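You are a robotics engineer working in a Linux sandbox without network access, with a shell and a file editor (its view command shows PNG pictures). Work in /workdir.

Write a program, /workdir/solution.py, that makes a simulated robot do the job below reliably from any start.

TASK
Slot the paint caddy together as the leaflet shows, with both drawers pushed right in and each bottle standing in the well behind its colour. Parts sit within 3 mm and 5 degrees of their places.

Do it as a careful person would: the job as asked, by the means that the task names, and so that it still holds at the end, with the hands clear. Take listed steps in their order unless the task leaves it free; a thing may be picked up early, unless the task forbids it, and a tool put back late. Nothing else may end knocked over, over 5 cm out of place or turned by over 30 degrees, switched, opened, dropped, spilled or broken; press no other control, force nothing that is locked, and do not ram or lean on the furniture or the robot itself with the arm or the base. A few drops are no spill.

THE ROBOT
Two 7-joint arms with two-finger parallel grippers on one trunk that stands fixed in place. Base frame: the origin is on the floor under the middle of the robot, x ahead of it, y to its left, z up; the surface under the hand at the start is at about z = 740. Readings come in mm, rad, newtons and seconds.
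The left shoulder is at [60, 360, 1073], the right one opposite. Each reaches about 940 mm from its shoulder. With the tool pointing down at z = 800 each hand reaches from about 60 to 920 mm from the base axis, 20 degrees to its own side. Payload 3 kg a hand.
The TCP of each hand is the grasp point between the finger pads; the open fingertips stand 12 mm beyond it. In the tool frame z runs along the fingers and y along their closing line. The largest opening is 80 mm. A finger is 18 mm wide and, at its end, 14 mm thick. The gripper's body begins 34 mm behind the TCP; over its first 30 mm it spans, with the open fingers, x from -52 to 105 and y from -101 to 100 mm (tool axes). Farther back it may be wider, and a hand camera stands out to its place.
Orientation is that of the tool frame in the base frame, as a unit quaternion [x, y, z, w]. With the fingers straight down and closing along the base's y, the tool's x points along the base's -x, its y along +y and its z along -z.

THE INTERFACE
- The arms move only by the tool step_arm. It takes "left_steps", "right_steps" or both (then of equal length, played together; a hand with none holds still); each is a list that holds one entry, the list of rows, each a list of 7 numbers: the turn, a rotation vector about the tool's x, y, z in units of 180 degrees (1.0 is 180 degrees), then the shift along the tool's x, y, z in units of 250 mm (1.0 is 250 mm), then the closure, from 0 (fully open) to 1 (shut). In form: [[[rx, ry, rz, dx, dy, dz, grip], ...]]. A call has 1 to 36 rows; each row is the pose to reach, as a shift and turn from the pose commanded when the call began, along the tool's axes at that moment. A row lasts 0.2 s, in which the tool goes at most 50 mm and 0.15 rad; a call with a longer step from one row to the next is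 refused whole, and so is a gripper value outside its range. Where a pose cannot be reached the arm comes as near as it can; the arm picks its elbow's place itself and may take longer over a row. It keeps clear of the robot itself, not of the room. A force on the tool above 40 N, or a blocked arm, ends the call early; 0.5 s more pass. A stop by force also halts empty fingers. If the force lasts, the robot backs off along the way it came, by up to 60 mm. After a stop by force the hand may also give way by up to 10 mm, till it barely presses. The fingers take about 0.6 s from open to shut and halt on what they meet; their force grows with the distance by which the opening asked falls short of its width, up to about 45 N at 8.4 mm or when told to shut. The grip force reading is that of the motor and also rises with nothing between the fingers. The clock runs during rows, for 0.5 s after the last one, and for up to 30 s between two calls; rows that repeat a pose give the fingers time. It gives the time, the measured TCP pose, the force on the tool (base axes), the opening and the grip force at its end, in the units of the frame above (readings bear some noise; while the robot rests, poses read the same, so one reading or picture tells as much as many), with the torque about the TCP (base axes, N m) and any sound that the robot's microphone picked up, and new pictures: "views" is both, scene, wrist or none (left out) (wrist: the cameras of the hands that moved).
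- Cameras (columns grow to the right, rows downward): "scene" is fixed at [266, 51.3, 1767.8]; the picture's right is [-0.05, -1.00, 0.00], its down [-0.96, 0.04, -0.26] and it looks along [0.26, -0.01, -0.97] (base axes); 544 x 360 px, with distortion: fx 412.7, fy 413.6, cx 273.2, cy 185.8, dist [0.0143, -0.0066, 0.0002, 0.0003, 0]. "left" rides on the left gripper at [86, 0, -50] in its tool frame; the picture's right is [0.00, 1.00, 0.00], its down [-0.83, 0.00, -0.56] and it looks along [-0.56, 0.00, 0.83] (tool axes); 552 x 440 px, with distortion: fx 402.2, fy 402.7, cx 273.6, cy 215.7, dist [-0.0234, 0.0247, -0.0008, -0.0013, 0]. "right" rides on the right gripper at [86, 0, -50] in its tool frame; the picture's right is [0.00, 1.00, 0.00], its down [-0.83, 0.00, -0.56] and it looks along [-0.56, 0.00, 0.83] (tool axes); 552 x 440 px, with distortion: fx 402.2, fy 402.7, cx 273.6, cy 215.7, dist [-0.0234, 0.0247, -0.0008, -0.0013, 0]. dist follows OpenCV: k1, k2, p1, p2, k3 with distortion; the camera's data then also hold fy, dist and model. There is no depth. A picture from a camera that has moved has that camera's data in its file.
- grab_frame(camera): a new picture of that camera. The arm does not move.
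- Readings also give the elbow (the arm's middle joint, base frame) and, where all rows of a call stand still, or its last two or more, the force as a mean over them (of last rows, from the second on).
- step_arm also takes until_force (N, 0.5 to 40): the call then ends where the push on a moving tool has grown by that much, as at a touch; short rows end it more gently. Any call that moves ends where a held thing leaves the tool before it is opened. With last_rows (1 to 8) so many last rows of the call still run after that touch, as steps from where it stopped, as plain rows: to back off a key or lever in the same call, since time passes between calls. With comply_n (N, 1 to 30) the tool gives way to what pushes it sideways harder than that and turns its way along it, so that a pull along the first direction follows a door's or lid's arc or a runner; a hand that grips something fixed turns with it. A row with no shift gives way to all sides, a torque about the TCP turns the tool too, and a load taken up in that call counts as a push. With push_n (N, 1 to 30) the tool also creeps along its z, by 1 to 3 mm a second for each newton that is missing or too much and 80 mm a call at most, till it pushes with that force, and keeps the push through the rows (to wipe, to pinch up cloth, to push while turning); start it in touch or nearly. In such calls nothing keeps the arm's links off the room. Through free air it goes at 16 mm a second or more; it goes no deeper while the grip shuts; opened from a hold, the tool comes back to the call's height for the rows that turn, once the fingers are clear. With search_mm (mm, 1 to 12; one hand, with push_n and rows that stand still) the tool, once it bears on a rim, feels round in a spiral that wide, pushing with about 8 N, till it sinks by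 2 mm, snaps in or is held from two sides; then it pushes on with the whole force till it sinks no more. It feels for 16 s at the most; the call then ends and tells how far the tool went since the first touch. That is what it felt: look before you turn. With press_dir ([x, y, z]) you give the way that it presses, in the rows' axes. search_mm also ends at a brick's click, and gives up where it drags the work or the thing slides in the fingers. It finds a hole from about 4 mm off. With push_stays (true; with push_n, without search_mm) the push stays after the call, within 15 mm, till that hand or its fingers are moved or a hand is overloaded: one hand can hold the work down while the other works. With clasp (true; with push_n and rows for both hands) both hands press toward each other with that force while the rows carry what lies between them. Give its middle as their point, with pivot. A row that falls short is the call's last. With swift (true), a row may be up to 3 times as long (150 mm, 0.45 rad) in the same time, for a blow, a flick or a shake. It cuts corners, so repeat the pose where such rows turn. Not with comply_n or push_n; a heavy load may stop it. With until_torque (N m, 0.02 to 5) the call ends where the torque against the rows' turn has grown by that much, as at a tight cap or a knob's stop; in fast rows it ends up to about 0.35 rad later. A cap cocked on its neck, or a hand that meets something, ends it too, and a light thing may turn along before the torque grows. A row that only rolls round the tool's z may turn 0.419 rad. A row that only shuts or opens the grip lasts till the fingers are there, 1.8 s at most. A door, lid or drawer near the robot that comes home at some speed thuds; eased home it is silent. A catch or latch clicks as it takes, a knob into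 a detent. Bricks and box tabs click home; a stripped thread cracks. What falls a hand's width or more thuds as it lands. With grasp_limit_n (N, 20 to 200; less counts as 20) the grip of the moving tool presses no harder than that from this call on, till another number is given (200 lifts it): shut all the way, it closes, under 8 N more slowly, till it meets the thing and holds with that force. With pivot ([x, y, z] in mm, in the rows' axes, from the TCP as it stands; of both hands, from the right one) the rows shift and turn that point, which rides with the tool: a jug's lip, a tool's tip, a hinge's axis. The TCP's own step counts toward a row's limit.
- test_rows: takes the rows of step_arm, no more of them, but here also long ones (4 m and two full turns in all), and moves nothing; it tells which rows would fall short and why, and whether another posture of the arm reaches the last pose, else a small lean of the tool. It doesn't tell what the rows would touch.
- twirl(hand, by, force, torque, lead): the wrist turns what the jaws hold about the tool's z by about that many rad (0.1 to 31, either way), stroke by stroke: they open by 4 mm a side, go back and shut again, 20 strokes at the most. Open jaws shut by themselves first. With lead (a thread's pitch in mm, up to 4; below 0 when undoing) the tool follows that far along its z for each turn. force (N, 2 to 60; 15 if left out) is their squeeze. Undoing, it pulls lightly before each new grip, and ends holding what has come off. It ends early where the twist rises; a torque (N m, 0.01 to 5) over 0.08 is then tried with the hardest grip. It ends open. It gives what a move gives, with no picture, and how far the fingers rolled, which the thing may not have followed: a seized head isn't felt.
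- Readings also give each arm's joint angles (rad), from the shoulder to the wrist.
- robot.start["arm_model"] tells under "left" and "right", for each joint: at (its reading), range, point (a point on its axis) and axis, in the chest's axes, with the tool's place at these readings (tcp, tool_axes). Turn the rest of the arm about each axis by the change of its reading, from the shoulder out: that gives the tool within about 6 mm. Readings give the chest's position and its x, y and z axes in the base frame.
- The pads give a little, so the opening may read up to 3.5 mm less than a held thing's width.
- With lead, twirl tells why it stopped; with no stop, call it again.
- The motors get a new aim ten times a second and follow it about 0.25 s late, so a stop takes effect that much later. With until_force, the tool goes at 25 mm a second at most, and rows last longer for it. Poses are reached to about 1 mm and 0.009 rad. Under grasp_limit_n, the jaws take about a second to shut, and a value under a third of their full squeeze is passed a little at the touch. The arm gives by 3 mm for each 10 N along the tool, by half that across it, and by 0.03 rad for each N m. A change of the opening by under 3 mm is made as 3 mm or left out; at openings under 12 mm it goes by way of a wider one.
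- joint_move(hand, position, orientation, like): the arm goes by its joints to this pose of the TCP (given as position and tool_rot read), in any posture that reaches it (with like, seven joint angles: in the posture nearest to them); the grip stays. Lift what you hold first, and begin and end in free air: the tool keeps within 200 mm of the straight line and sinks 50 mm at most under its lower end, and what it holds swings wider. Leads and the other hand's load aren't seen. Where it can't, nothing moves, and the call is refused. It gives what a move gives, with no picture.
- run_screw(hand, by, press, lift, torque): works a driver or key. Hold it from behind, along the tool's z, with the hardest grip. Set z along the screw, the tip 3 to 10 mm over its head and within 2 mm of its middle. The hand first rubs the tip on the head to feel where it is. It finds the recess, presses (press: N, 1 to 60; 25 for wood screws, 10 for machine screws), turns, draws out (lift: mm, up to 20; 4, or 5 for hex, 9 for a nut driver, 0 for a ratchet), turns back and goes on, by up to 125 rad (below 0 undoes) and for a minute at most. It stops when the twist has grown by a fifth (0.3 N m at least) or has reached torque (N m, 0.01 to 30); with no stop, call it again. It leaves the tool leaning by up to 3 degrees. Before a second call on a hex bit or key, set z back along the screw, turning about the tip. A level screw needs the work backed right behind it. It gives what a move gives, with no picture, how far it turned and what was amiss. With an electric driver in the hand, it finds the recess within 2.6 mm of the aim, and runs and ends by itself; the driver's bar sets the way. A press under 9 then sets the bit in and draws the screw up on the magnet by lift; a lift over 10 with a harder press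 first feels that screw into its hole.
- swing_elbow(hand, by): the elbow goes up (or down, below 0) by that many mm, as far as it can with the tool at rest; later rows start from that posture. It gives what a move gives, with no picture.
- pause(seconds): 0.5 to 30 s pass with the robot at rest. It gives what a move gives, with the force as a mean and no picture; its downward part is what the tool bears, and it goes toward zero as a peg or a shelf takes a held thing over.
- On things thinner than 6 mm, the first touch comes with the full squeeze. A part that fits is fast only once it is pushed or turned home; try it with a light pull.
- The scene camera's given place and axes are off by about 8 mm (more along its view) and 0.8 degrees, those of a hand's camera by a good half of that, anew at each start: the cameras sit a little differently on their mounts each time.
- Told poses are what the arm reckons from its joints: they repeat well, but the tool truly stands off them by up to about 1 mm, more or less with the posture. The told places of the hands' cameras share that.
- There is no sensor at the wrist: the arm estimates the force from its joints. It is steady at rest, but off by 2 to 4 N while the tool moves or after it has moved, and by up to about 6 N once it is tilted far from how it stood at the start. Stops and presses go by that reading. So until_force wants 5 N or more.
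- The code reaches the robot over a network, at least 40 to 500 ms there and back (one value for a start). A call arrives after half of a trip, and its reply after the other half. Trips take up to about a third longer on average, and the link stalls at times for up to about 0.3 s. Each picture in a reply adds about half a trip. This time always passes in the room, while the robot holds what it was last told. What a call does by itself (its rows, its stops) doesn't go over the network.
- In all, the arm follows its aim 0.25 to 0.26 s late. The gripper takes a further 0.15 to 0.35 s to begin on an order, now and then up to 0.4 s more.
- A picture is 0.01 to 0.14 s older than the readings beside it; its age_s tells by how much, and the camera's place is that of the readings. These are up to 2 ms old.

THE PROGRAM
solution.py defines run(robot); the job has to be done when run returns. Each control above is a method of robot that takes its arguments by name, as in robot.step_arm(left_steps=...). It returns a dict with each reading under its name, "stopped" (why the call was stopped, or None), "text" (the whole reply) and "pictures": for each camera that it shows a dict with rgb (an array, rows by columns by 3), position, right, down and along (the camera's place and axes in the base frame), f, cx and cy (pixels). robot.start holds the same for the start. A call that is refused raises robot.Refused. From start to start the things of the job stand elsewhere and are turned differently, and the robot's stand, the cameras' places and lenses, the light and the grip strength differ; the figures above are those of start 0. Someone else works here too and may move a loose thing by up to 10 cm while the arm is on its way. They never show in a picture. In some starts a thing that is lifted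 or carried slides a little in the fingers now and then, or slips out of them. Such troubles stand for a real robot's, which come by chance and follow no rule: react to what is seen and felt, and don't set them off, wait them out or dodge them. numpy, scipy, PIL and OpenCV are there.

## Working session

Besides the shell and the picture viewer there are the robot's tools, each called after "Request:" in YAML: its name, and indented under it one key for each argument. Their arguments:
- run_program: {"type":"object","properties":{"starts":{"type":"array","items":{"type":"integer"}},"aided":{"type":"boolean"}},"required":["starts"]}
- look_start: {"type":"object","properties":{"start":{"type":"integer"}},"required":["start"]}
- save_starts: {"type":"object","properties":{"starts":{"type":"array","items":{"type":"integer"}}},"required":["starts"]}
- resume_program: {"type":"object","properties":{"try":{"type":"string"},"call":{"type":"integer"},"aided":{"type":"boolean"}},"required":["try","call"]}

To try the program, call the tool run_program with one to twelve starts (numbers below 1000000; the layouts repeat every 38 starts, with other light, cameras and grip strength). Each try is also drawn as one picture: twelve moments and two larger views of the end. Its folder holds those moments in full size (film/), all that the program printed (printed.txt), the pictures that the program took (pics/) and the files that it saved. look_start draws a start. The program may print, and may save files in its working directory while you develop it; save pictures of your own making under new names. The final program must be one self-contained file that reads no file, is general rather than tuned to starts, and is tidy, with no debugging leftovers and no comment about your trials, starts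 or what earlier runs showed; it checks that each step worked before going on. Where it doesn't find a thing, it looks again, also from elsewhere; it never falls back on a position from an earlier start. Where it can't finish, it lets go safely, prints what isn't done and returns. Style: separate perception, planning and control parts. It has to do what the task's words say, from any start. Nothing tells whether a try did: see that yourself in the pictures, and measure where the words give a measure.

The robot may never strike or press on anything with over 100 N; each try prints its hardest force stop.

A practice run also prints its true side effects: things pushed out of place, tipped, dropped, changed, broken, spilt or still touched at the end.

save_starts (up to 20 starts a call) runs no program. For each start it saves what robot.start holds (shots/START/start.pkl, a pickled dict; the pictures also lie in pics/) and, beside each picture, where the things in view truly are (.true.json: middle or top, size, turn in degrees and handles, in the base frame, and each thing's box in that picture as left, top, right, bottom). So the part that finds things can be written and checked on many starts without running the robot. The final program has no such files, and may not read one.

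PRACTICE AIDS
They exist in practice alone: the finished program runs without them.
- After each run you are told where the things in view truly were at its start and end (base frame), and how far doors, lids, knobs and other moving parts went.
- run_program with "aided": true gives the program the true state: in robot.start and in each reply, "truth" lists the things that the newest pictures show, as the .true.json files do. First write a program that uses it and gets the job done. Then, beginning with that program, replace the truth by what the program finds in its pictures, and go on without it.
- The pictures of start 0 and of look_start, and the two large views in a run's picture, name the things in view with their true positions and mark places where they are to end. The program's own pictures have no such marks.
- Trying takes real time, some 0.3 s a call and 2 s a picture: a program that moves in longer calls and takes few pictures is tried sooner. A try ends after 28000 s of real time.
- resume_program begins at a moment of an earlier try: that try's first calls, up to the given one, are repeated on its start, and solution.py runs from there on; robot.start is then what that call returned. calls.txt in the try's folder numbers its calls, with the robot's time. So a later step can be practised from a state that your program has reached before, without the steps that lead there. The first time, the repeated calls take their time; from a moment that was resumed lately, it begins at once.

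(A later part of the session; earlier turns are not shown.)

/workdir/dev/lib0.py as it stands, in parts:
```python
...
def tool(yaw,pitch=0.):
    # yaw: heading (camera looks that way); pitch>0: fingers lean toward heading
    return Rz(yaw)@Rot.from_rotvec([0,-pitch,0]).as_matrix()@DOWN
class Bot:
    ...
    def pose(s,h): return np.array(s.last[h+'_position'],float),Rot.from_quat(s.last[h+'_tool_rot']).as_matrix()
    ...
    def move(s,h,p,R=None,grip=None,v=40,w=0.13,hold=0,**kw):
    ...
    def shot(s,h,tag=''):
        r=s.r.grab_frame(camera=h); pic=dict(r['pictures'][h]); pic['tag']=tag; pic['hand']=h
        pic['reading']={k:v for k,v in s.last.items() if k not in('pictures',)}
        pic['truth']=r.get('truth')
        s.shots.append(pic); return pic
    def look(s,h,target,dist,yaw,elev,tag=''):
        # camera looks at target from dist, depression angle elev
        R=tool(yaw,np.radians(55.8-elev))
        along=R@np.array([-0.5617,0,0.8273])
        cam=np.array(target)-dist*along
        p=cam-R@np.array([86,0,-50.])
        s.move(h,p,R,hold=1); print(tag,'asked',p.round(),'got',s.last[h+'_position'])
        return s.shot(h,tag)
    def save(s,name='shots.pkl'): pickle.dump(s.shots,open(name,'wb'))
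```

```bash
cd /workdir; grep -v -E "^(right_|chest|left_joint|left_elbow|left_tool|left_wrist|left_pos|left_cont|left_grip|left_fing|t:)" $(ls -d runs/* | tail -1)/printed.txt | cut -c1-330
```

```text
hover t 6.7 p [506.5, 57.4, 780.6] F [0.2, 1.5, -2.0] M [-0.15, 0.11, -0.27] w 72.2 0.1 None
STOP stopped in row 6 (left hand): the force on the tool changed by as much as was asked; the commanded pose now lies on the row's line, as far along as the tool got
touch t 8.5 p [506.4, 56.6, 768.1] F [-0.5, 0.8, -1.4] M [-0.08, 0.07, -0.07] w 72.2 0.2 stopped in row 6 (left hand): the force on the tool changed by as much as was asked; the commanded pose now lies on the row's line, as far along as the tool got
left joints allow a turn about the tool's z of: [3.316, -3.84]
stopped in row 6 (left hand): the force on the tool changed by as much as was asked; the commanded pose now lies on the row's line, as far along as the tool got
STOP stopped in row 6 (left hand): the force on the tool passed its limit at 40 N (the readings are from after the stop); the commanded pose is now the measured one
drag t 10.3 p [507.2, 40.2, 768.1] F [0.2, 0.3, -0.8] M [-0.38, 0.21, -0.05] w 72.2 0.2 stopped in row 6 (left hand): the force on the tool passed its limit at 40 N (the readings are from after the stop); the commanded pose is now the measured one
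left joints allow a turn about the tool's z of: [3.316, -3.84]
stops so far: 1, the hardest at 40 N
stopped in row 6 (left hand): the force on the tool passed its limit at 40 N (the readings are from after the stop); the commanded pose is now the measured one
    [('slotted caddy base', [506.0, 52.0, 748.0], -8.0, 0)]
STOP stopped in row 6 (left hand): the force on the tool passed its limit at 40 N (the readings are from after the stop); the commanded pose is now the measured one
turn t 12.1 p [520.5, 36.4, 768.0] F [0.1, 2.5, 0.8] M [-0.34, 0.05, -0.22] w 71.8 0.0 stopped in row 6 (left hand): the force on the tool passed its limit at 40 N (the readings are from after the stop); the commanded pose is now the measured one
    [('slotted caddy base', [508.0, 53.0, 748.0], -9.0, 0)]
turn plain t 14.8 p [520.5, 35.9, 768.3] F [0.7, 0.6, -1.3] M [-0.05, 0.17, -0.06] w 72.2 0.0 None
    [('slotted caddy base', [508.0, 53.0, 748.0], -8.0, 0)]
up t 16.6 p [520.2, 35.4, 888.2] F [0.4, 1.0, -1.5] M [0.04, 0.25, -0.21] w 72.2 0.0 None
    [('slotted caddy base', [508.0, 53.0, 748.0], -8.0, 0)]
step [0.3, 0, 0] t 17.7 p [520.4, 36.5, 888.4] F [0.7, 1.0, -1.3] M [-0.06, 0.27, -0.19] w 72.2 0.0 None
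[0.635, 0.772, -0.003, 0.0]
step [0.3, 0, 0] t 18.6 p [520.4, 36.4, 888.3] F [0.8, 1.0, -1.4] M [-0.06, 0.27, -0.19] w 72.2 0.0 None
[0.635, 0.772, -0.003, 0.0]
step [0.3, 0, 0] t 19.6 p [520.4, 36.4, 888.3] F [0.8, 1.0, -1.4] M [-0.06, 0.27, -0.2] w 72.2 0.2 None
[0.635, 0.772, -0.003, 0.0]
step [0, 0.3, 0] t 20.6 p [520.3, 36.4, 888.3] F [0.8, 1.0, -1.4] M [-0.06, 0.27, -0.19] w 72.2 0.0 None
[0.635, 0.772, -0.003, 0.0]
step [0, 0.3, 0] t 21.5 p [520.4, 36.4, 888.3] F [0.8, 1.0, -1.3] M [-0.07, 0.27, -0.19] w 72.2 0.0 None
[0.635, 0.772, -0.003, 0.0]
step [0, 0.3, 0] t 22.5 p [521.4, 36.4, 888.1] F [1.1, 1.9, -1.0] M [-0.19, 0.33, -0.18] w 72.2 0.0 None
[0.635, 0.772, -0.003, 0.0]
step [-0.3, 0, 0] t 23.4 p [521.4, 36.4, 888.2] F [1.1, 1.9, -0.9] M [-0.2, 0.33, -0.17] w 72.2 0.1 None
[0.635, 0.772, -0.003, 0.0]
step [-0.3, 0, 0] t 24.4 p [521.4, 36.4, 888.1] F [1.1, 1.9, -0.9] M [-0.2, 0.33, -0.18] w 72.2 0.1 None
[0.635, 0.772, -0.003, 0.0]
step [0, 0, 0] t 25.3 p [521.3, 36.3, 888.1] F [1.1, 1.9, -0.9] M [-0.19, 0.33, -0.18] w 72.2 0.2 None
[0.635, 0.772, -0.003, 0.0]
step [0, 0, 0] t 26.3 p [521.4, 36.4, 888.1] F [1.0, 1.9, -0.9] M [-0.19, 0.32, -0.18] w 72.2 0.0 None
[0.635, 0.772, -0.003, 0.0]
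at t 31.1 p [532.7, 223.9, 793.1] F [1.7, 1.4, -1.7] M [-0.26, 0.3, -0.11] w 28.5 0.0 None
grip t 32.9 p [533.7, 223.6, 793.4] F [2.0, 1.5, -0.9] M [-0.27, 0.31, -0.11] w 5.5 45.3 None
lift t 34.8 p [532.5, 223.9, 802.9] F [-0.2, 1.2, -1.0] M [-0.26, 0.13, -0.45] w 5.5 44.6 None
lift t 36.1 p [533.0, 224.9, 879.8] F [-0.2, 0.6, -1.7] M [-0.17, 0.06, -0.09] w 5.5 45.0 None
    [('short upright panel', [533.0, 226.0, 864.0], -55.0, 0), ('short upright panel', [567.0, 248.0, 778.0], -55.0, 0), ('short upright panel', [602.0, 272.0, 778.0], -55.0, 0)]
    [('panel holder', [585.0, 260.0, 748.0], -55.0, 0)]
hover t 40.6 p [507.4, 49.0, 806.8] F [0.0, 1.5, -1.3] M [-0.14, 0.12, -0.25] w 5.5 44.6 None
[507.4433076   49.03892773 748.        ]
STOP stopped in row 10 (left hand): the force on the tool changed by as much as was asked; the commanded pose now lies on the row's line, as far along as the tool got
in t 43.3 p [507.7, 49.0, 793.3] F [0.2, 0.4, -1.6] M [-0.22, 0.26, -0.09] w 5.5 44.5 stopped in row 10 (left hand): the force on the tool changed by as much as was asked; the commanded pose now lies on the row's line, as far along as the tool got
    [('short upright panel', [508.0, 50.0, 778.0], -98.0, 0), ('short upright panel', [567.0, 248.0, 778.0], -55.0, 0), ('short upright panel', [602.0, 272.0, 778.0], -55.0, 0)]
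    [('slotted caddy base', [508.0, 54.0, 748.0], -8.0, 0)]
search t 60.5 p [510.8, 51.4, 793.0] F [-4.5, 1.1, 7.5] M [0.07, 0.35, -0.14] w 5.5 45.3 None
4, 0.497, 0.168, 2.213, -0.176, 0.443, -0.974]
left joints allow a turn about the tool's z of: [3.142, -3.84]
the left tool went since the first touch: [2.9, 2.4, -0.4]
stops so far: 2, the hardest at 40 N
    [('short upright panel', [511.0, 53.0, 778.0], -97.0, 1), ('short upright panel', [567.0, 248.0, 778.0], -55.0, 0), ('short upright panel', [602.0, 272.0, 778.0], -55.0, 0)]
    [('slotted caddy base', [511.0, 56.0, 748.0], -7.0, 0)]
    [('short upright panel', [511.0, 53.0, 778.0], -97.0, 0), ('short upright panel', [567.0, 248.0, 778.0], -55.0, 0), ('short upright panel', [602.0, 272.0, 778.0], -55.0, 0)]
    [('slotted caddy base', [511.0, 56.0, 748.0], -7.0, 0)]
```

```bash
cd /workdir; cat > dev/e3.py <<'E'
def T(b,name):
    return [t for t in b.truth if name in t['name']]
def st(b,h,tag):
    l=b.last; print(tag,'t',l['t'],'p',l[h+'_position'],'F',l[h+'_contact_force'],'w',l[h+'_grip_width'],(l['stopped'] or '')[:70])
def tr(b,h,names):
    r=b.r.grab_frame(camera='scene'); b.truth=r['truth']
    for n in names: print('   ',[(t['centre'],t['yaw'],t['tilt']) for t in T(b,n)])
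def rel(b,h,d,rz=0,n=1,hold=1,**kw):
    p,R=b.pose(h); d=R.T@np.array(d,float); rv=R.T@np.array([0,0,rz])
    rows=[list(rv*k/n/np.pi)+list(d*k/n/250)+[b.grip[h]] for k in range(1,n+1)]; rows+=[rows[-1]]*hold
    b.last=b.r.step_arm(**{h+'_steps':[rows]},**kw)
def run(robot):
    b=Bot(robot); h='left'
    b.move('right',[450,-400,1080])
    for pitch in (0,30):
        tr(b,h,['base']); B=T(b,'base')[0]; c=np.array(B['centre']); yaw=np.radians(B['yaw']-90) if pitch==0 else np.radians(B['yaw'])
        b.move(h,[c[0],c[1],900],tool(yaw,np.radians(pitch)),grip=0.1 if pitch==0 else 0.4)
        b.move(h,[c[0],c[1],780],hold=2); st(b,h,'hover')
        b.move(h,[c[0],c[1],755],v=3,until_force=6); st(b,h,'touch')
        rel(b,h,[0,0,-2],n=2); st(b,h,'press 2')
        for k in range(2): rel(b,h,[0,-10,0],n=5); st(b,h,'slide'); tr(b,h,['base'])
        rel(b,h,[0,0,-2],n=2); st(b,h,'press 4')
        for k in range(2): rel(b,h,[-10,0,0],n=5); st(b,h,'slide'); tr(b,h,['base'])
        rel(b,h,[0,0,0],rz=-0.3,n=8); st(b,h,'turn'); tr(b,h,['base'])
        rel(b,h,[20,20,0],rz=0.3,n=8); st(b,h,'turn'); tr(b,h,['base'])
        rel(b,h,[0,0,100],n=4)
E
cat dev/lib0.py dev/e3.py > solution.py
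```

```text
(no output)
```

Request:
run_program:
  starts: [0]
  aided: true

```text
start 0: the program ran to its end; ended at 46 s after 39 calls; force stops 2, the hardest at 40 N; side effects: none; picture: runs/006_start0/film.png
truly, at the start (base frame, mm): slotted caddy base middle [506.0, 57.0, 748.0], turned -8.0 degrees; short upright panel middle [533.0, 224.0, 778.0], turned -55.0 degrees; short upright panel middle [567.0, 248.0, 778.0], turned -55.0 degrees; short upright panel middle [602.0, 272.0, 778.0], turned -55.0 degrees; long back panel middle [636.0, 296.0, 778.0], turned -55.0 degrees; caddy top middle [711.0, -199.0, 751.0], turned -86.0 degrees; small caddy drawer middle [451.0, -110.0, 761.0], turned 26.0 degrees; small caddy drawer middle [578.0, -227.0, 761.0], turned -92.0 degrees; sealed red wash middle [664.0, 25.0, 779.0], turned -91.0 degrees; sealed green wash middle [718.0, -76.0, 779.0], turned 150.0 degrees; sealed blue wash middle [622.0, -53.0, 779.0], turned -6.0 degrees; panel holder middle [585.0, 260.0, 748.0], turned -55.0 degrees; pink mould half middle [580.0, 510.0, 749.0], turned -97.0 degrees; clamp bar middle [680.0, 475.0, 745.0], turned -87.0 degrees
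truly, at the end (base frame, mm): slotted caddy base middle [447.0, 143.0, 748.0], turned -7.0 degrees; short upright panel middle [533.0, 224.0, 778.0], turned -55.0 degrees; short upright panel middle [567.0, 248.0, 778.0], turned -55.0 degrees; short upright panel middle [602.0, 272.0, 778.0], turned -55.0 degrees; long back panel middle [636.0, 296.0, 778.0], turned -55.0 degrees; caddy top middle [711.0, -199.0, 751.0], turned -86.0 degrees; small caddy drawer middle [451.0, -110.0, 761.0], turned 26.0 degrees; small caddy drawer middle [578.0, -227.0, 761.0], turned -92.0 degrees; sealed red wash middle [664.0, 25.0, 779.0], turned -91.0 degrees; sealed green wash middle [718.0, -76.0, 779.0], turned 150.0 degrees; sealed blue wash middle [622.0, -53.0, 779.0], turned -6.0 degrees; panel holder middle [585.0, 260.0, 748.0], turned -55.0 degrees; model barrel middle [475.0, -615.0, 752.0], turned -90.0 degrees; figurine middle [565.0, -605.0, 753.0], turned -75.0 degrees; pink mould half middle [580.0, 510.0, 749.0], turned -97.0 degrees; clamp bar middle [680.0, 475.0, 745.0], turned -87.0 degrees
    [([506.0, 57.0, 748.0], -8.0, 0)]
hover t 6.8 p [506.7, 57.5, 780.7] F [0.1, 1.7, -1.6] w 72.2 
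touch t 9.1 p [506.4, 56.1, 754.7] F [0.7, 1.5, -1.2] w 72.2 
press 2 t 10.3 p [506.3, 56.2, 752.5] F [0.9, 0.6, -1.2] w 72.2 
slide t 12.1 p [506.0, 46.2, 752.2] F [-0.2, 1.5, -0.9] w 72.2 
    [([458.0, 136.0, 748.0], -11.0, 0)]
slide t 13.9 p [506.0, 37.1, 752.3] F [0.2, 1.1, -1.7] w 72.2 
    [([458.0, 136.0, 748.0], -11.0, 0)]
press 4 t 15.2 p [506.3, 36.8, 752.0] F [0.1, 1.2, 2.1] w 72.2 
slide t 17.0 p [496.0, 37.1, 752.2] F [0.2, 1.0, 0.9] w 72.2 
    [([458.0, 136.0, 748.0], -11.0, 0)]
slide t 18.8 p [485.9, 37.1, 752.1] F [1.1, 1.6, 2.2] w 71.8 
    [([458.0, 136.0, 748.0], -11.0, 0)]
turn t 21.3 p [485.5, 36.1, 752.0] F [0.0, 0.0, 0.9] w 72.2 
    [([458.0, 136.0, 748.0], -11.0, 0)]
turn t 22.8 p [493.8, 44.3, 752.0] F [-0.6, 2.2, 0.2] w 71.8 stopped in row 5 (left hand): the force on the tool passed its limit a
    [([458.0, 136.0, 748.0], -11.0, 0)]
    [([458.0, 136.0, 748.0], -11.0, 0)]
hover t 29.6 p [458.2, 136.2, 780.6] F [-0.8, 1.3, 1.2] w 48.1 
STOP stopped in row 5 (left hand): the force on the tool changed by as much as was asked; the commanded pose now lies on the row's line, as far along as the tool got
touch t 31.2 p [458.2, 136.3, 771.0] F [-0.1, 2.9, -1.5] w 48.1 stopped in row 5 (left hand): the force on the tool changed by as much
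press 2 t 32.4 p [458.2, 136.0, 770.9] F [-0.9, 3.7, 4.8] w 48.1 
slide t 34.1 p [457.6, 127.2, 770.9] F [-0.4, 3.9, 7.9] w 48.1 
    [([459.0, 136.0, 748.0], -11.0, 0)]
slide t 36.0 p [457.7, 116.4, 771.0] F [-2.2, 4.5, 5.5] w 48.1 
    [([459.0, 135.0, 748.0], -11.0, 0)]
press 4 t 37.2 p [457.6, 116.4, 770.9] F [-1.0, 4.8, 11.3] w 48.1 
slide t 39.0 p [450.6, 115.3, 770.4] F [7.1, 0.4, 11.2] w 48.1 
    [([453.0, 134.0, 748.0], -12.0, 0)]
slide t 40.9 p [438.0, 115.5, 770.5] F [0.8, 3.5, 9.9] w 48.1 
    [([441.0, 135.0, 748.0], -11.0, 0)]
turn t 42.3 p [438.3, 114.3, 770.6] F [-0.6, 1.5, 4.3] w 48.1 
    [([442.0, 135.0, 748.0], -11.0, 0)]
turn t 44.0 p [447.6, 122.8, 770.5] F [1.0, 1.5, -0.5] w 47.7 stopped in row 6 (left hand): the force on the tool passed its limit a
    [([447.0, 143.0, 748.0], -7.0, 0)]
```

```bash
cd /workdir; head -22 $(ls -d runs/* | tail -1)/printed.txt | cut -c1-200
```

```text
    [([506.0, 57.0, 748.0], -8.0, 0)]
hover t 6.8 p [506.7, 57.5, 780.7] F [0.1, 1.7, -1.6] w 72.2 
touch t 9.1 p [506.4, 56.1, 754.7] F [0.7, 1.5, -1.2] w 72.2 
press 2 t 10.3 p [506.3, 56.2, 752.5] F [0.9, 0.6, -1.2] w 72.2 
slide t 12.1 p [506.0, 46.2, 752.2] F [-0.2, 1.5, -0.9] w 72.2 
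    [([458.0, 136.0, 748.0], -11.0, 0)]
slide t 13.9 p [506.0, 37.1, 752.3] F [0.2, 1.1, -1.7] w 72.2 
    [([458.0, 136.0, 748.0], -11.0, 0)]
press 4 t 15.2 p [506.3, 36.8, 752.0] F [0.1, 1.2, 2.1] w 72.2 
slide t 17.0 p [496.0, 37.1, 752.2] F [0.2, 1.0, 0.9] w 72.2 
    [([458.0, 136.0, 748.0], -11.0, 0)]
slide t 18.8 p [485.9, 37.1, 752.1] F [1.1, 1.6, 2.2] w 71.8 
    [([458.0, 136.0, 748.0], -11.0, 0)]
turn t 21.3 p [485.5, 36.1, 752.0] F [0.0, 0.0, 0.9] w 72.2 
    [([458.0, 136.0, 748.0], -11.0, 0)]
turn t 22.8 p [493.8, 44.3, 752.0] F [-0.6, 2.2, 0.2] w 71.8 stopped in row 5 (left hand): the force on the tool passed its limit a
    [([458.0, 136.0, 748.0], -11.0, 0)]
    [([458.0, 136.0, 748.0], -11.0, 0)]
hover t 29.6 p [458.2, 136.2, 780.6] F [-0.8, 1.3, 1.2] w 48.1 
STOP stopped in row 5 (left hand): the force on the tool changed by as much as was asked; the commanded pose now lies on the row's line, as far along as the tool got
touch t 31.2 p [458.2, 136.3, 771.0] F [-0.1, 2.9, -1.5] w 48.1 stopped in row 5 (left hand): the force on the tool changed by as much
press 2 t 32.4 p [458.2, 136.0, 770.9] F [-0.9, 3.7, 4.8] w 48.1 
```

```bash
cd /workdir; cat > dev/e4.py <<'E'
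def run(robot):
    b=Bot(robot); D=np.radians
    b.move('right',[560,-150,960],tool(0),grip=0.5)
    b.move('left',[520,330,1000],tool(D(-90),0))
    b.look('left',[540,-150,1020],420,D(-90),0,'side')
    b.move('right',[560,-150,960],tool(D(90)),grip=0.5); b.shot('left','back')
    b.move('right',[560,-150,960],tool(D(-90)),grip=0.0); b.shot('left','front')
    b.move('right',[560,-150,960],tool(0),grip=1.0); b.shot('right','closed')
    b.move('right',[450,-450,1050],tool(0),grip=0.0)
    b.move('left',[520,250,1050],tool(0))
    for h,o in (('left','right'),('right','left')):
        s=1 if h=='left' else -1
        for yaw,el,d in ((0,56,300),(-70,56,230),(-140,60,230),(-70,85,260),(0,85,200),(50,56,230),(0,35,260),(-30,56,160)):
            b.look(h,[506,57,756],d,D(s*yaw-s*25),el,'cal')
        b.move(h,[450,s*450,1050],tool(0))
    b.look('right',[664,25,780],150,D(20),30,'bottle')
    b.move('right',[550,-150,1000],tool(0))
    for yaw,el,d in ((0,60,200),(90,60,200),(-60,60,200),(40,80,200)):
        b.look('right',[711,-199,756],d,D(yaw),el,'top')
    b.save()
E
cat dev/lib0.py dev/e4.py > solution.py
```

```text
(no output)
```

Request:
run_program:
  starts: [0]
  aided: true

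```text
start 0: the program ran to its end; ended at 85 s after 57 calls; force stops 0; side effects: none; picture: runs/007_start0/film.png
truly, at the start (base frame, mm): slotted caddy base middle [506.0, 57.0, 748.0], turned -8.0 degrees; short upright panel middle [533.0, 224.0, 778.0], turned -55.0 degrees; short upright panel middle [567.0, 248.0, 778.0], turned -55.0 degrees; short upright panel middle [602.0, 272.0, 778.0], turned -55.0 degrees; long back panel middle [636.0, 296.0, 778.0], turned -55.0 degrees; caddy top middle [711.0, -199.0, 751.0], turned -86.0 degrees; small caddy drawer middle [451.0, -110.0, 761.0], turned 26.0 degrees; small caddy drawer middle [578.0, -227.0, 761.0], turned -92.0 degrees; sealed red wash middle [664.0, 25.0, 779.0], turned -91.0 degrees; sealed green wash middle [718.0, -76.0, 779.0], turned 150.0 degrees; sealed blue wash middle [622.0, -53.0, 779.0], turned -6.0 degrees; panel holder middle [585.0, 260.0, 748.0], turned -55.0 degrees; pink mould half middle [580.0, 510.0, 749.0], turned -97.0 degrees; clamp bar middle [680.0, 475.0, 745.0], turned -87.0 degrees
truly, at the end (base frame, mm): slotted caddy base middle [506.0, 57.0, 748.0], turned -8.0 degrees; short upright panel middle [533.0, 224.0, 778.0], turned -55.0 degrees; short upright panel middle [567.0, 248.0, 778.0], turned -55.0 degrees; short upright panel middle [602.0, 272.0, 778.0], turned -55.0 degrees; long back panel middle [636.0, 296.0, 778.0], turned -55.0 degrees; caddy top middle [711.0, -199.0, 751.0], turned -86.0 degrees; small caddy drawer middle [451.0, -110.0, 761.0], turned 26.0 degrees; small caddy drawer middle [578.0, -227.0, 761.0], turned -92.0 degrees; sealed red wash middle [664.0, 25.0, 779.0], turned -91.0 degrees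; sealed green wash middle [718.0, -76.0, 779.0], turned 150.0 degrees; sealed blue wash middle [622.0, -53.0, 779.0], turned -6.0 degrees; paint caddy leaflet middle [895.0, 25.0, 873.0], turned -86.0 degrees; fresh square cast middle [950.0, -370.0, 746.0], turned 84.0 degrees; pink mould half middle [580.0, 510.0, 749.0], turned -97.0 degrees; panel holder middle [585.0, 260.0, 748.0], turned -55.0 degrees; clamp bar middle [680.0, 475.0, 745.0], turned -87.0 degrees
side asked [ 540.  180. 1063.] got [540.3, 180.5, 1063.5]
cal asked [432.  92. 954.] got [430.4, 91.4, 955.6]
cal asked [510. 100. 896.] got [510.1, 99.6, 896.2]
cal asked [538.  65. 899.] got [538.0, 65.2, 899.6]
cal asked [504.  29. 929.] got [500.3, 36.9, 923.8]
cal asked [536.  43. 870.] got [500.2, 36.8, 923.7]
cal asked [467.  39. 896.] got [500.2, 36.8, 923.7]
cal asked [402. 105. 889.] got [403.3, 98.5, 899.8]
cal asked [504.  60. 838.] got [504.3, 59.9, 837.7]
cal asked [432.  22. 954.] got [557.9, -149.8, 959.5]
cal asked [510.  14. 896.] got [557.0, -148.8, 959.6]
cal asked [538.  49. 899.] got [536.7, 48.7, 898.8]
cal asked [504.  85. 929.] got [503.6, 85.0, 929.9]
cal asked [536.  71. 870.] got [536.0, 70.9, 869.4]
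cal asked [467.  75. 896.] got [467.2, 74.2, 895.7]
cal asked [402.   9. 889.] got [402.2, 8.8, 889.5]
cal asked [504.  54. 838.] got [504.4, 55.1, 838.9]
bottle asked [635.  15. 847.] got [634.4, 14.1, 843.3]
top asked [ 693. -199.  873.] got [692.0, -199.8, 872.2]
top asked [ 711. -217.  873.] got [710.8, -216.5, 873.9]
top asked [ 702. -184.  873.] got [702.6, -183.7, 872.4]
top asked [ 729. -184.  872.] got [728.3, -183.4, 872.2]
```

```bash
cd /workdir; R=$(ls -d runs/* | tail -1); python3 - $R <<'E'
import pickle,cv2,numpy as np,sys
S=pickle.load(open(sys.argv[1]+'/shots.pkl','rb'))
out=[]
for i in range(3):
    p=S[i]; K=np.array([[p['f'],0,p['cx']],[0,p['fy'],p['cy']],[0,0,1.]])
    tcp=np.array(p['reading']['right_position']); Rc=np.array([p['right'],p['down'],p['along']])
    xs=np.arange(150,-150,-.5); zs=np.arange(290,-30,-.5); X,Z=np.meshgrid(xs,zs)
    Q=(np.stack([X,0*X,Z],-1).reshape(-1,3)+tcp-p['position'])@Rc.T
    uv=cv2.projectPoints(Q,np.zeros(3),np.zeros(3),K,np.array(p['dist']))[0].reshape(*X.shape,2).astype(np.float32)
    im=cv2.remap(p['rgb'],uv[...,0],uv[...,1],cv2.INTER_CUBIC)[...,::-1].copy()
    for x in range(-150,150,50): cv2.line(im,(300-2*x,0),(300-2*x,640),(0,255,255) if x else (0,0,255),1)
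    for z in range(0,290,50): cv2.line(im,(0,580-2*z),(600,580-2*z),(0,255,255) if z else (0,0,255),1)
    out.append(im)
cv2.imwrite('tmp/a.png',np.hstack(out))
cv2.imwrite('tmp/b.png',np.hstack([S[3]['rgb'][::-1,::-1,::-1],S[20]['rgb'][::-1,::-1,::-1]]))
E
```

```text
(no output)
```

View /workdir/tmp/a.png

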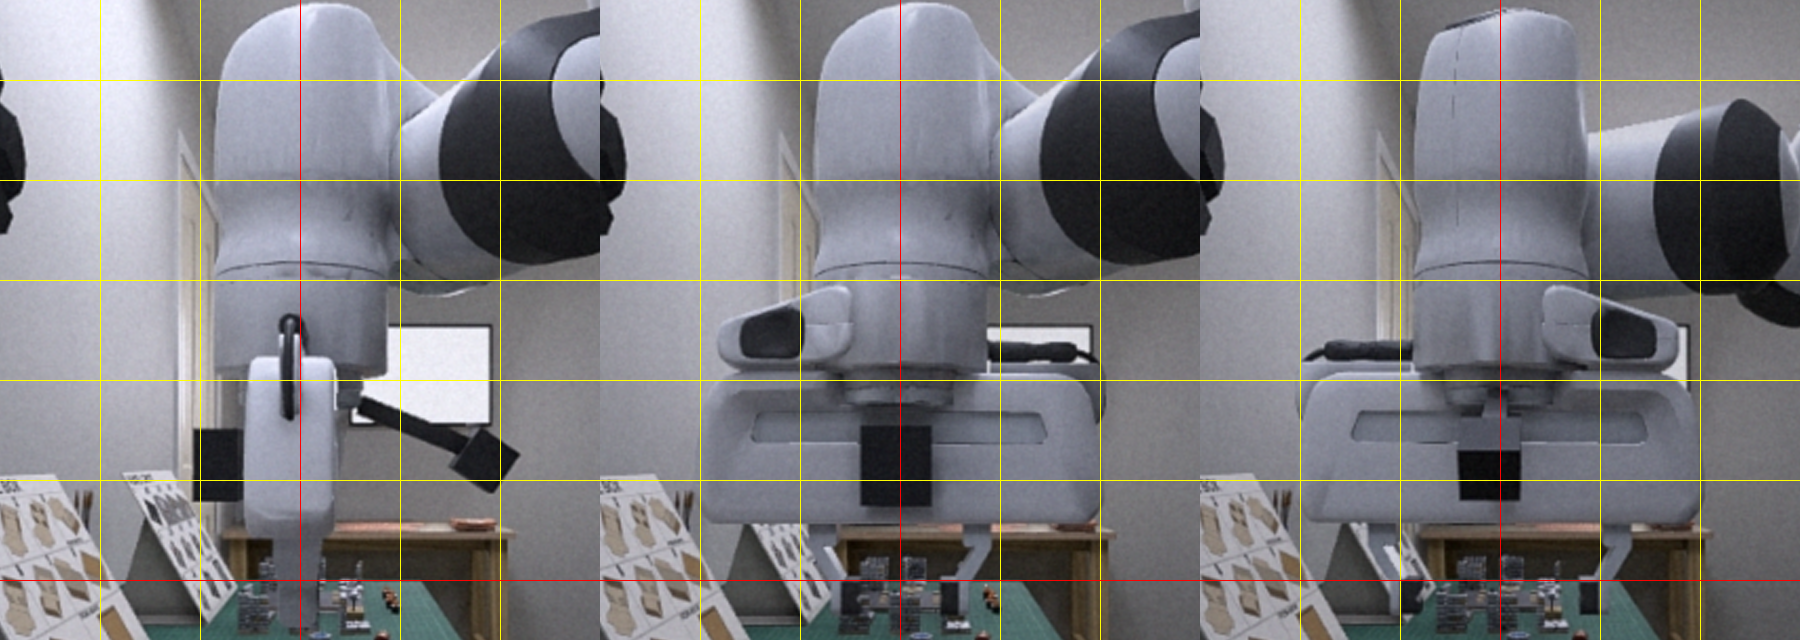

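View /workdir/tmp/b.png

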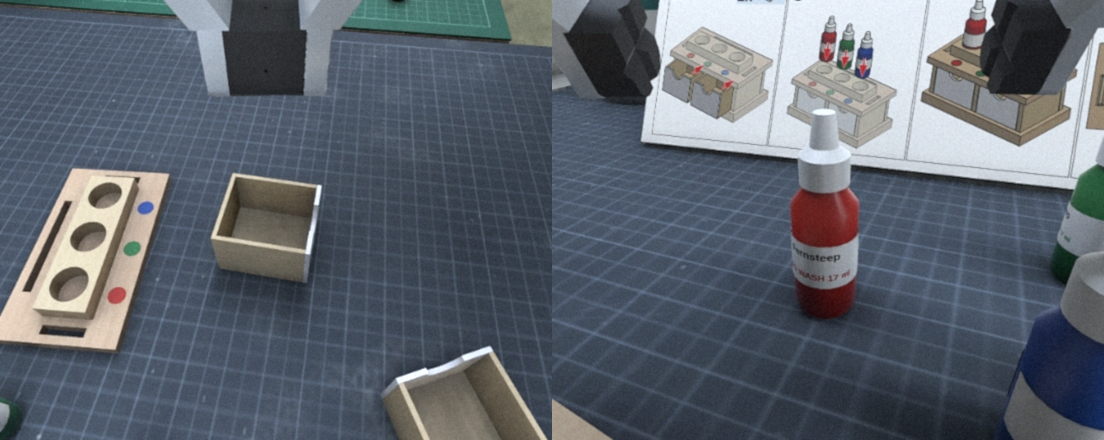

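```bash
cd /workdir; cat > tmp/col.py <<'E'
import pickle,cv2,numpy as np,json,glob
from scipy.spatial.transform import Rotation as Rot
np.set_printoptions(precision=2,suppress=True,linewidth=150)
def proj(p,P):
    K=np.array([[p['f'],0,p['cx']],[0,p['fy'],p['cy']],[0,0,1.]]); Rc=np.array([p['right'],p['down'],p['along']])
    return cv2.projectPoints((np.array(P,float).reshape(-1,3)-p['position'])@Rc.T,np.zeros(3),np.zeros(3),K,np.array(p['dist']))[0].reshape(-1,2)
st={}; mats=[]
for i in range(38):
    s=pickle.load(open(f'shots/{i}/start.pkl','rb'))
    for h in ('left','right'):
        p=s['pictures'][h]; assert p['f']==402.2 and p['cx']==273.6
        im=cv2.GaussianBlur(p['rgb'].astype(np.float32),(0,0),1)+4
        mat=np.median(im[:300].reshape(-1,3),0); mats.append(mat)
        L=np.log(im/mat); F=np.dstack([L[...,0]-L[...,1],L[...,2]-L[...,1],L.mean(2)])
        for t in json.load(open(f'shots/{i}/pics/000_{h}.true.json'))['things']:
            n=t['name']; c=np.array(t['centre']); R=Rot.from_euler('z',t['yaw'],degrees=True).as_matrix()
            def add(k,off,pick=None,r=0):
                u,v=proj(p,c+R@off)[0].round().astype(int)
                if 20<u<530 and 20<v<320:
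                    w=F[v-r:v+r+1,u-r:u+r+1].reshape(-1,3)
                    st.setdefault(k,[]).append(w[np.argsort(w@pick)[int(len(w)*.9)]] if pick else w[0])
            if 'caddy base' in n: add('base',[33,-10,8])
            if 'holder' in n: add('holder',[58,-60,8])
            if 'caddy top' in n: add('top',[60,33,-3]); 
            if 'drawer' in n: add('drawer floor',[0,0,10])
            if 'red' in n: add('red',[0,0,5],[1,0,0],8)
            if 'green' in n: add('green',[0,0,5],[-1,-1,0],8)
            if 'blue' in n: add('blue',[0,0,5],[0,1,0],8)
            if 'wash' in n: add('cap',[0,0,25],[0,0,1],5)
            if 'clamp bar' in n: add('bar',[30,0,5])
        st.setdefault('matspread',[]).append(np.percentile(np.abs(F[:40].reshape(-1,3)),90,axis=0))
print('mat',np.percentile(mats,[0,50,100],axis=0))
for k,v in st.items(): print(k,len(v),*np.percentile(v,[3,50,97],axis=0))
M=[]
for f in glob.glob('runs/00*/shots.pkl'):
    for p in pickle.load(open(f,'rb')):
        h=p['hand']; r=p['reading']; R=Rot.from_quat(r[h+'_tool_rot']).as_matrix()
        M.append(np.r_[R.T@(p['position']-r[h+'_position']),R.T@p['along'],R.T@p['right']])
np.set_printoptions(precision=4); print(np.median(M,0),np.std(M,0))
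E
python3 tmp/col.py; python3 - <<'E'
import pickle,cv2,numpy as np
S=pickle.load(open('/workdir/runs/007_start0/shots.pkl','rb')); p=S[20]
K=np.array([[p['f'],0,p['cx']],[0,p['fy'],p['cy']],[0,0,1.]]); Rc=np.array([p['right'],p['down'],p['along']])
xs=np.arange(20,-20,-.125); zs=np.arange(90,-12,-.125); X,Z=np.meshgrid(xs,zs)
Q=(X[...,None]*p['right']+Z[...,None]*np.array([0,0,1])+[664,25,740]-p['position']).reshape(-1,3)@Rc.T
uv=cv2.projectPoints(Q,np.zeros(3),np.zeros(3),K,np.array(p['dist']))[0].reshape(*X.shape,2).astype(np.float32)
im=cv2.remap(p['rgb'],uv[...,0],uv[...,1],cv2.INTER_CUBIC)[...,::-1].copy()
for z in range(0,90,10): cv2.line(im,(0,720-8*z),(20,720-8*z),(0,255,255),1); cv2.putText(im,str(z),(22,725-8*z),0,.4,(0,255,255))
cv2.imwrite('/workdir/tmp/a.png',im)
E
```

```text
mat [[ 56.47  60.27  61.58]
 [ 84.55  90.04  95.37]
 [105.63 116.92 135.11]]
red 28 [ 0.85 -0.3  -0.74] [ 1.32 -0.25 -0.4 ] [ 1.42 -0.13 -0.08]
holder 33 [ 0.17 -0.32  0.02] [ 0.29 -0.29  0.2 ] [ 0.32 -0.26  0.31]
bar 30 [ 0.26 -0.51  0.4 ] [ 0.3  -0.46  0.58] [ 0.35 -0.41  0.63]
matspread 76 [0.01 0.01 0.11] [0.02 0.03 0.22] [0.32 0.33 0.65]
top 28 [ 0.09 -0.26  0.02] [ 0.22 -0.25  0.78] [ 0.23 -0.19  0.83]
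drawer floor 64 [ 0.17 -0.31  0.  ] [ 0.19 -0.28  0.31] [ 0.21 -0.26  0.43]
cap 65 [-0.   -0.16  0.77] [ 0.07 -0.08  0.97] [ 0.13 -0.03  1.08]
green 23 [-0.76 -0.63 -0.73] [-0.67 -0.6  -0.36] [-0.09 -0.23  0.39]
blue 23 [-0.53  0.53 -0.54] [-0.44  0.57 -0.29] [-0.31  0.61 -0.09]
base 35 [ 0.07 -0.25  0.8 ] [ 0.17 -0.23  0.86] [ 0.2  -0.18  0.94]
[ 85.8192   0.7967 -50.2579  -0.5624   0.0001   0.8269   0.0001   1.      -0.0001] [0.6135 0.543  0.4755 0.0007 0.0007 0.0005 0.0007 0.     0.0007]
```

View /workdir/tmp/a.png

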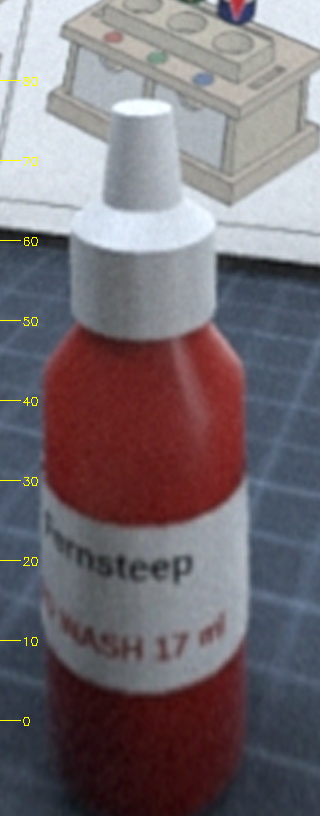

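```bash
cd /workdir; python3 - <<'E'
import pickle,numpy as np,glob
from scipy.spatial.transform import Rotation as Rot
np.set_printoptions(precision=3,suppress=True,linewidth=150)
for h in ('left','right'):
    M=[]
    for i in range(38):
        r=pickle.load(open(f'shots/{i}/start.pkl','rb')); p=r['pictures'][h]; R=Rot.from_quat(r[h+'_tool_rot']).as_matrix()
        M.append(np.r_[R.T@(p['position']-r[h+'_position']),R.T@p['along'],R.T@p['right']])
    print(h,np.mean(M,0),np.std(M,0))
for p in pickle.load(open('runs/007_start0/shots.pkl','rb'))[4:20:2]+pickle.load(open('runs/005_start0/shots.pkl','rb')):
    h=p['hand']; r=p['reading']; R=Rot.from_quat(r[h+'_tool_rot']).as_matrix()
    print(h,p['tag'],R.T@(p['position']-r[h+'_position']),p['age_s'])
E
```

```text
left [ 86.271   0.006 -50.444  -0.562   0.      0.827  -0.      1.     -0.   ] [0.629 0.566 0.171 0.001 0.001 0.001 0.001 0.    0.001]
right [ 86.2    -0.095 -49.782  -0.562   0.      0.827   0.      1.     -0.   ] [0.694 0.684 0.162 0.001 0.001 0.    0.001 0.    0.001]
left cal [ 85.19    0.609 -50.285] 0.035
left cal [ 87.086   0.252 -50.446] 0.024
left cal [ 86.126   0.944 -50.549] 0.015
left cal [ 85.037   0.66  -50.294] 0.021
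right cal [ 87.201   0.647 -49.75 ] 0.015
right cal [ 86.545  -0.952 -49.762] 0.041
right cal [ 84.908   0.868 -50.416] 0.027
right cal [ 85.838   0.33  -49.051] 0.012
left touch [ 86.275   1.097 -50.489] 0.043
left pre [ 85.717   0.578 -50.46 ] 0.033
left at [ 85.66   0.66 -50.56] 0.024
left grip [ 85.627   0.881 -50.459] 0.015
left held [ 85.791   0.995 -50.258] 0.037
left hover [ 86.24    1.315 -50.819] 0.014
left in [ 86.555   1.2   -50.688] 0.022
left after [ 86.441   0.936 -50.508] 0.022
```

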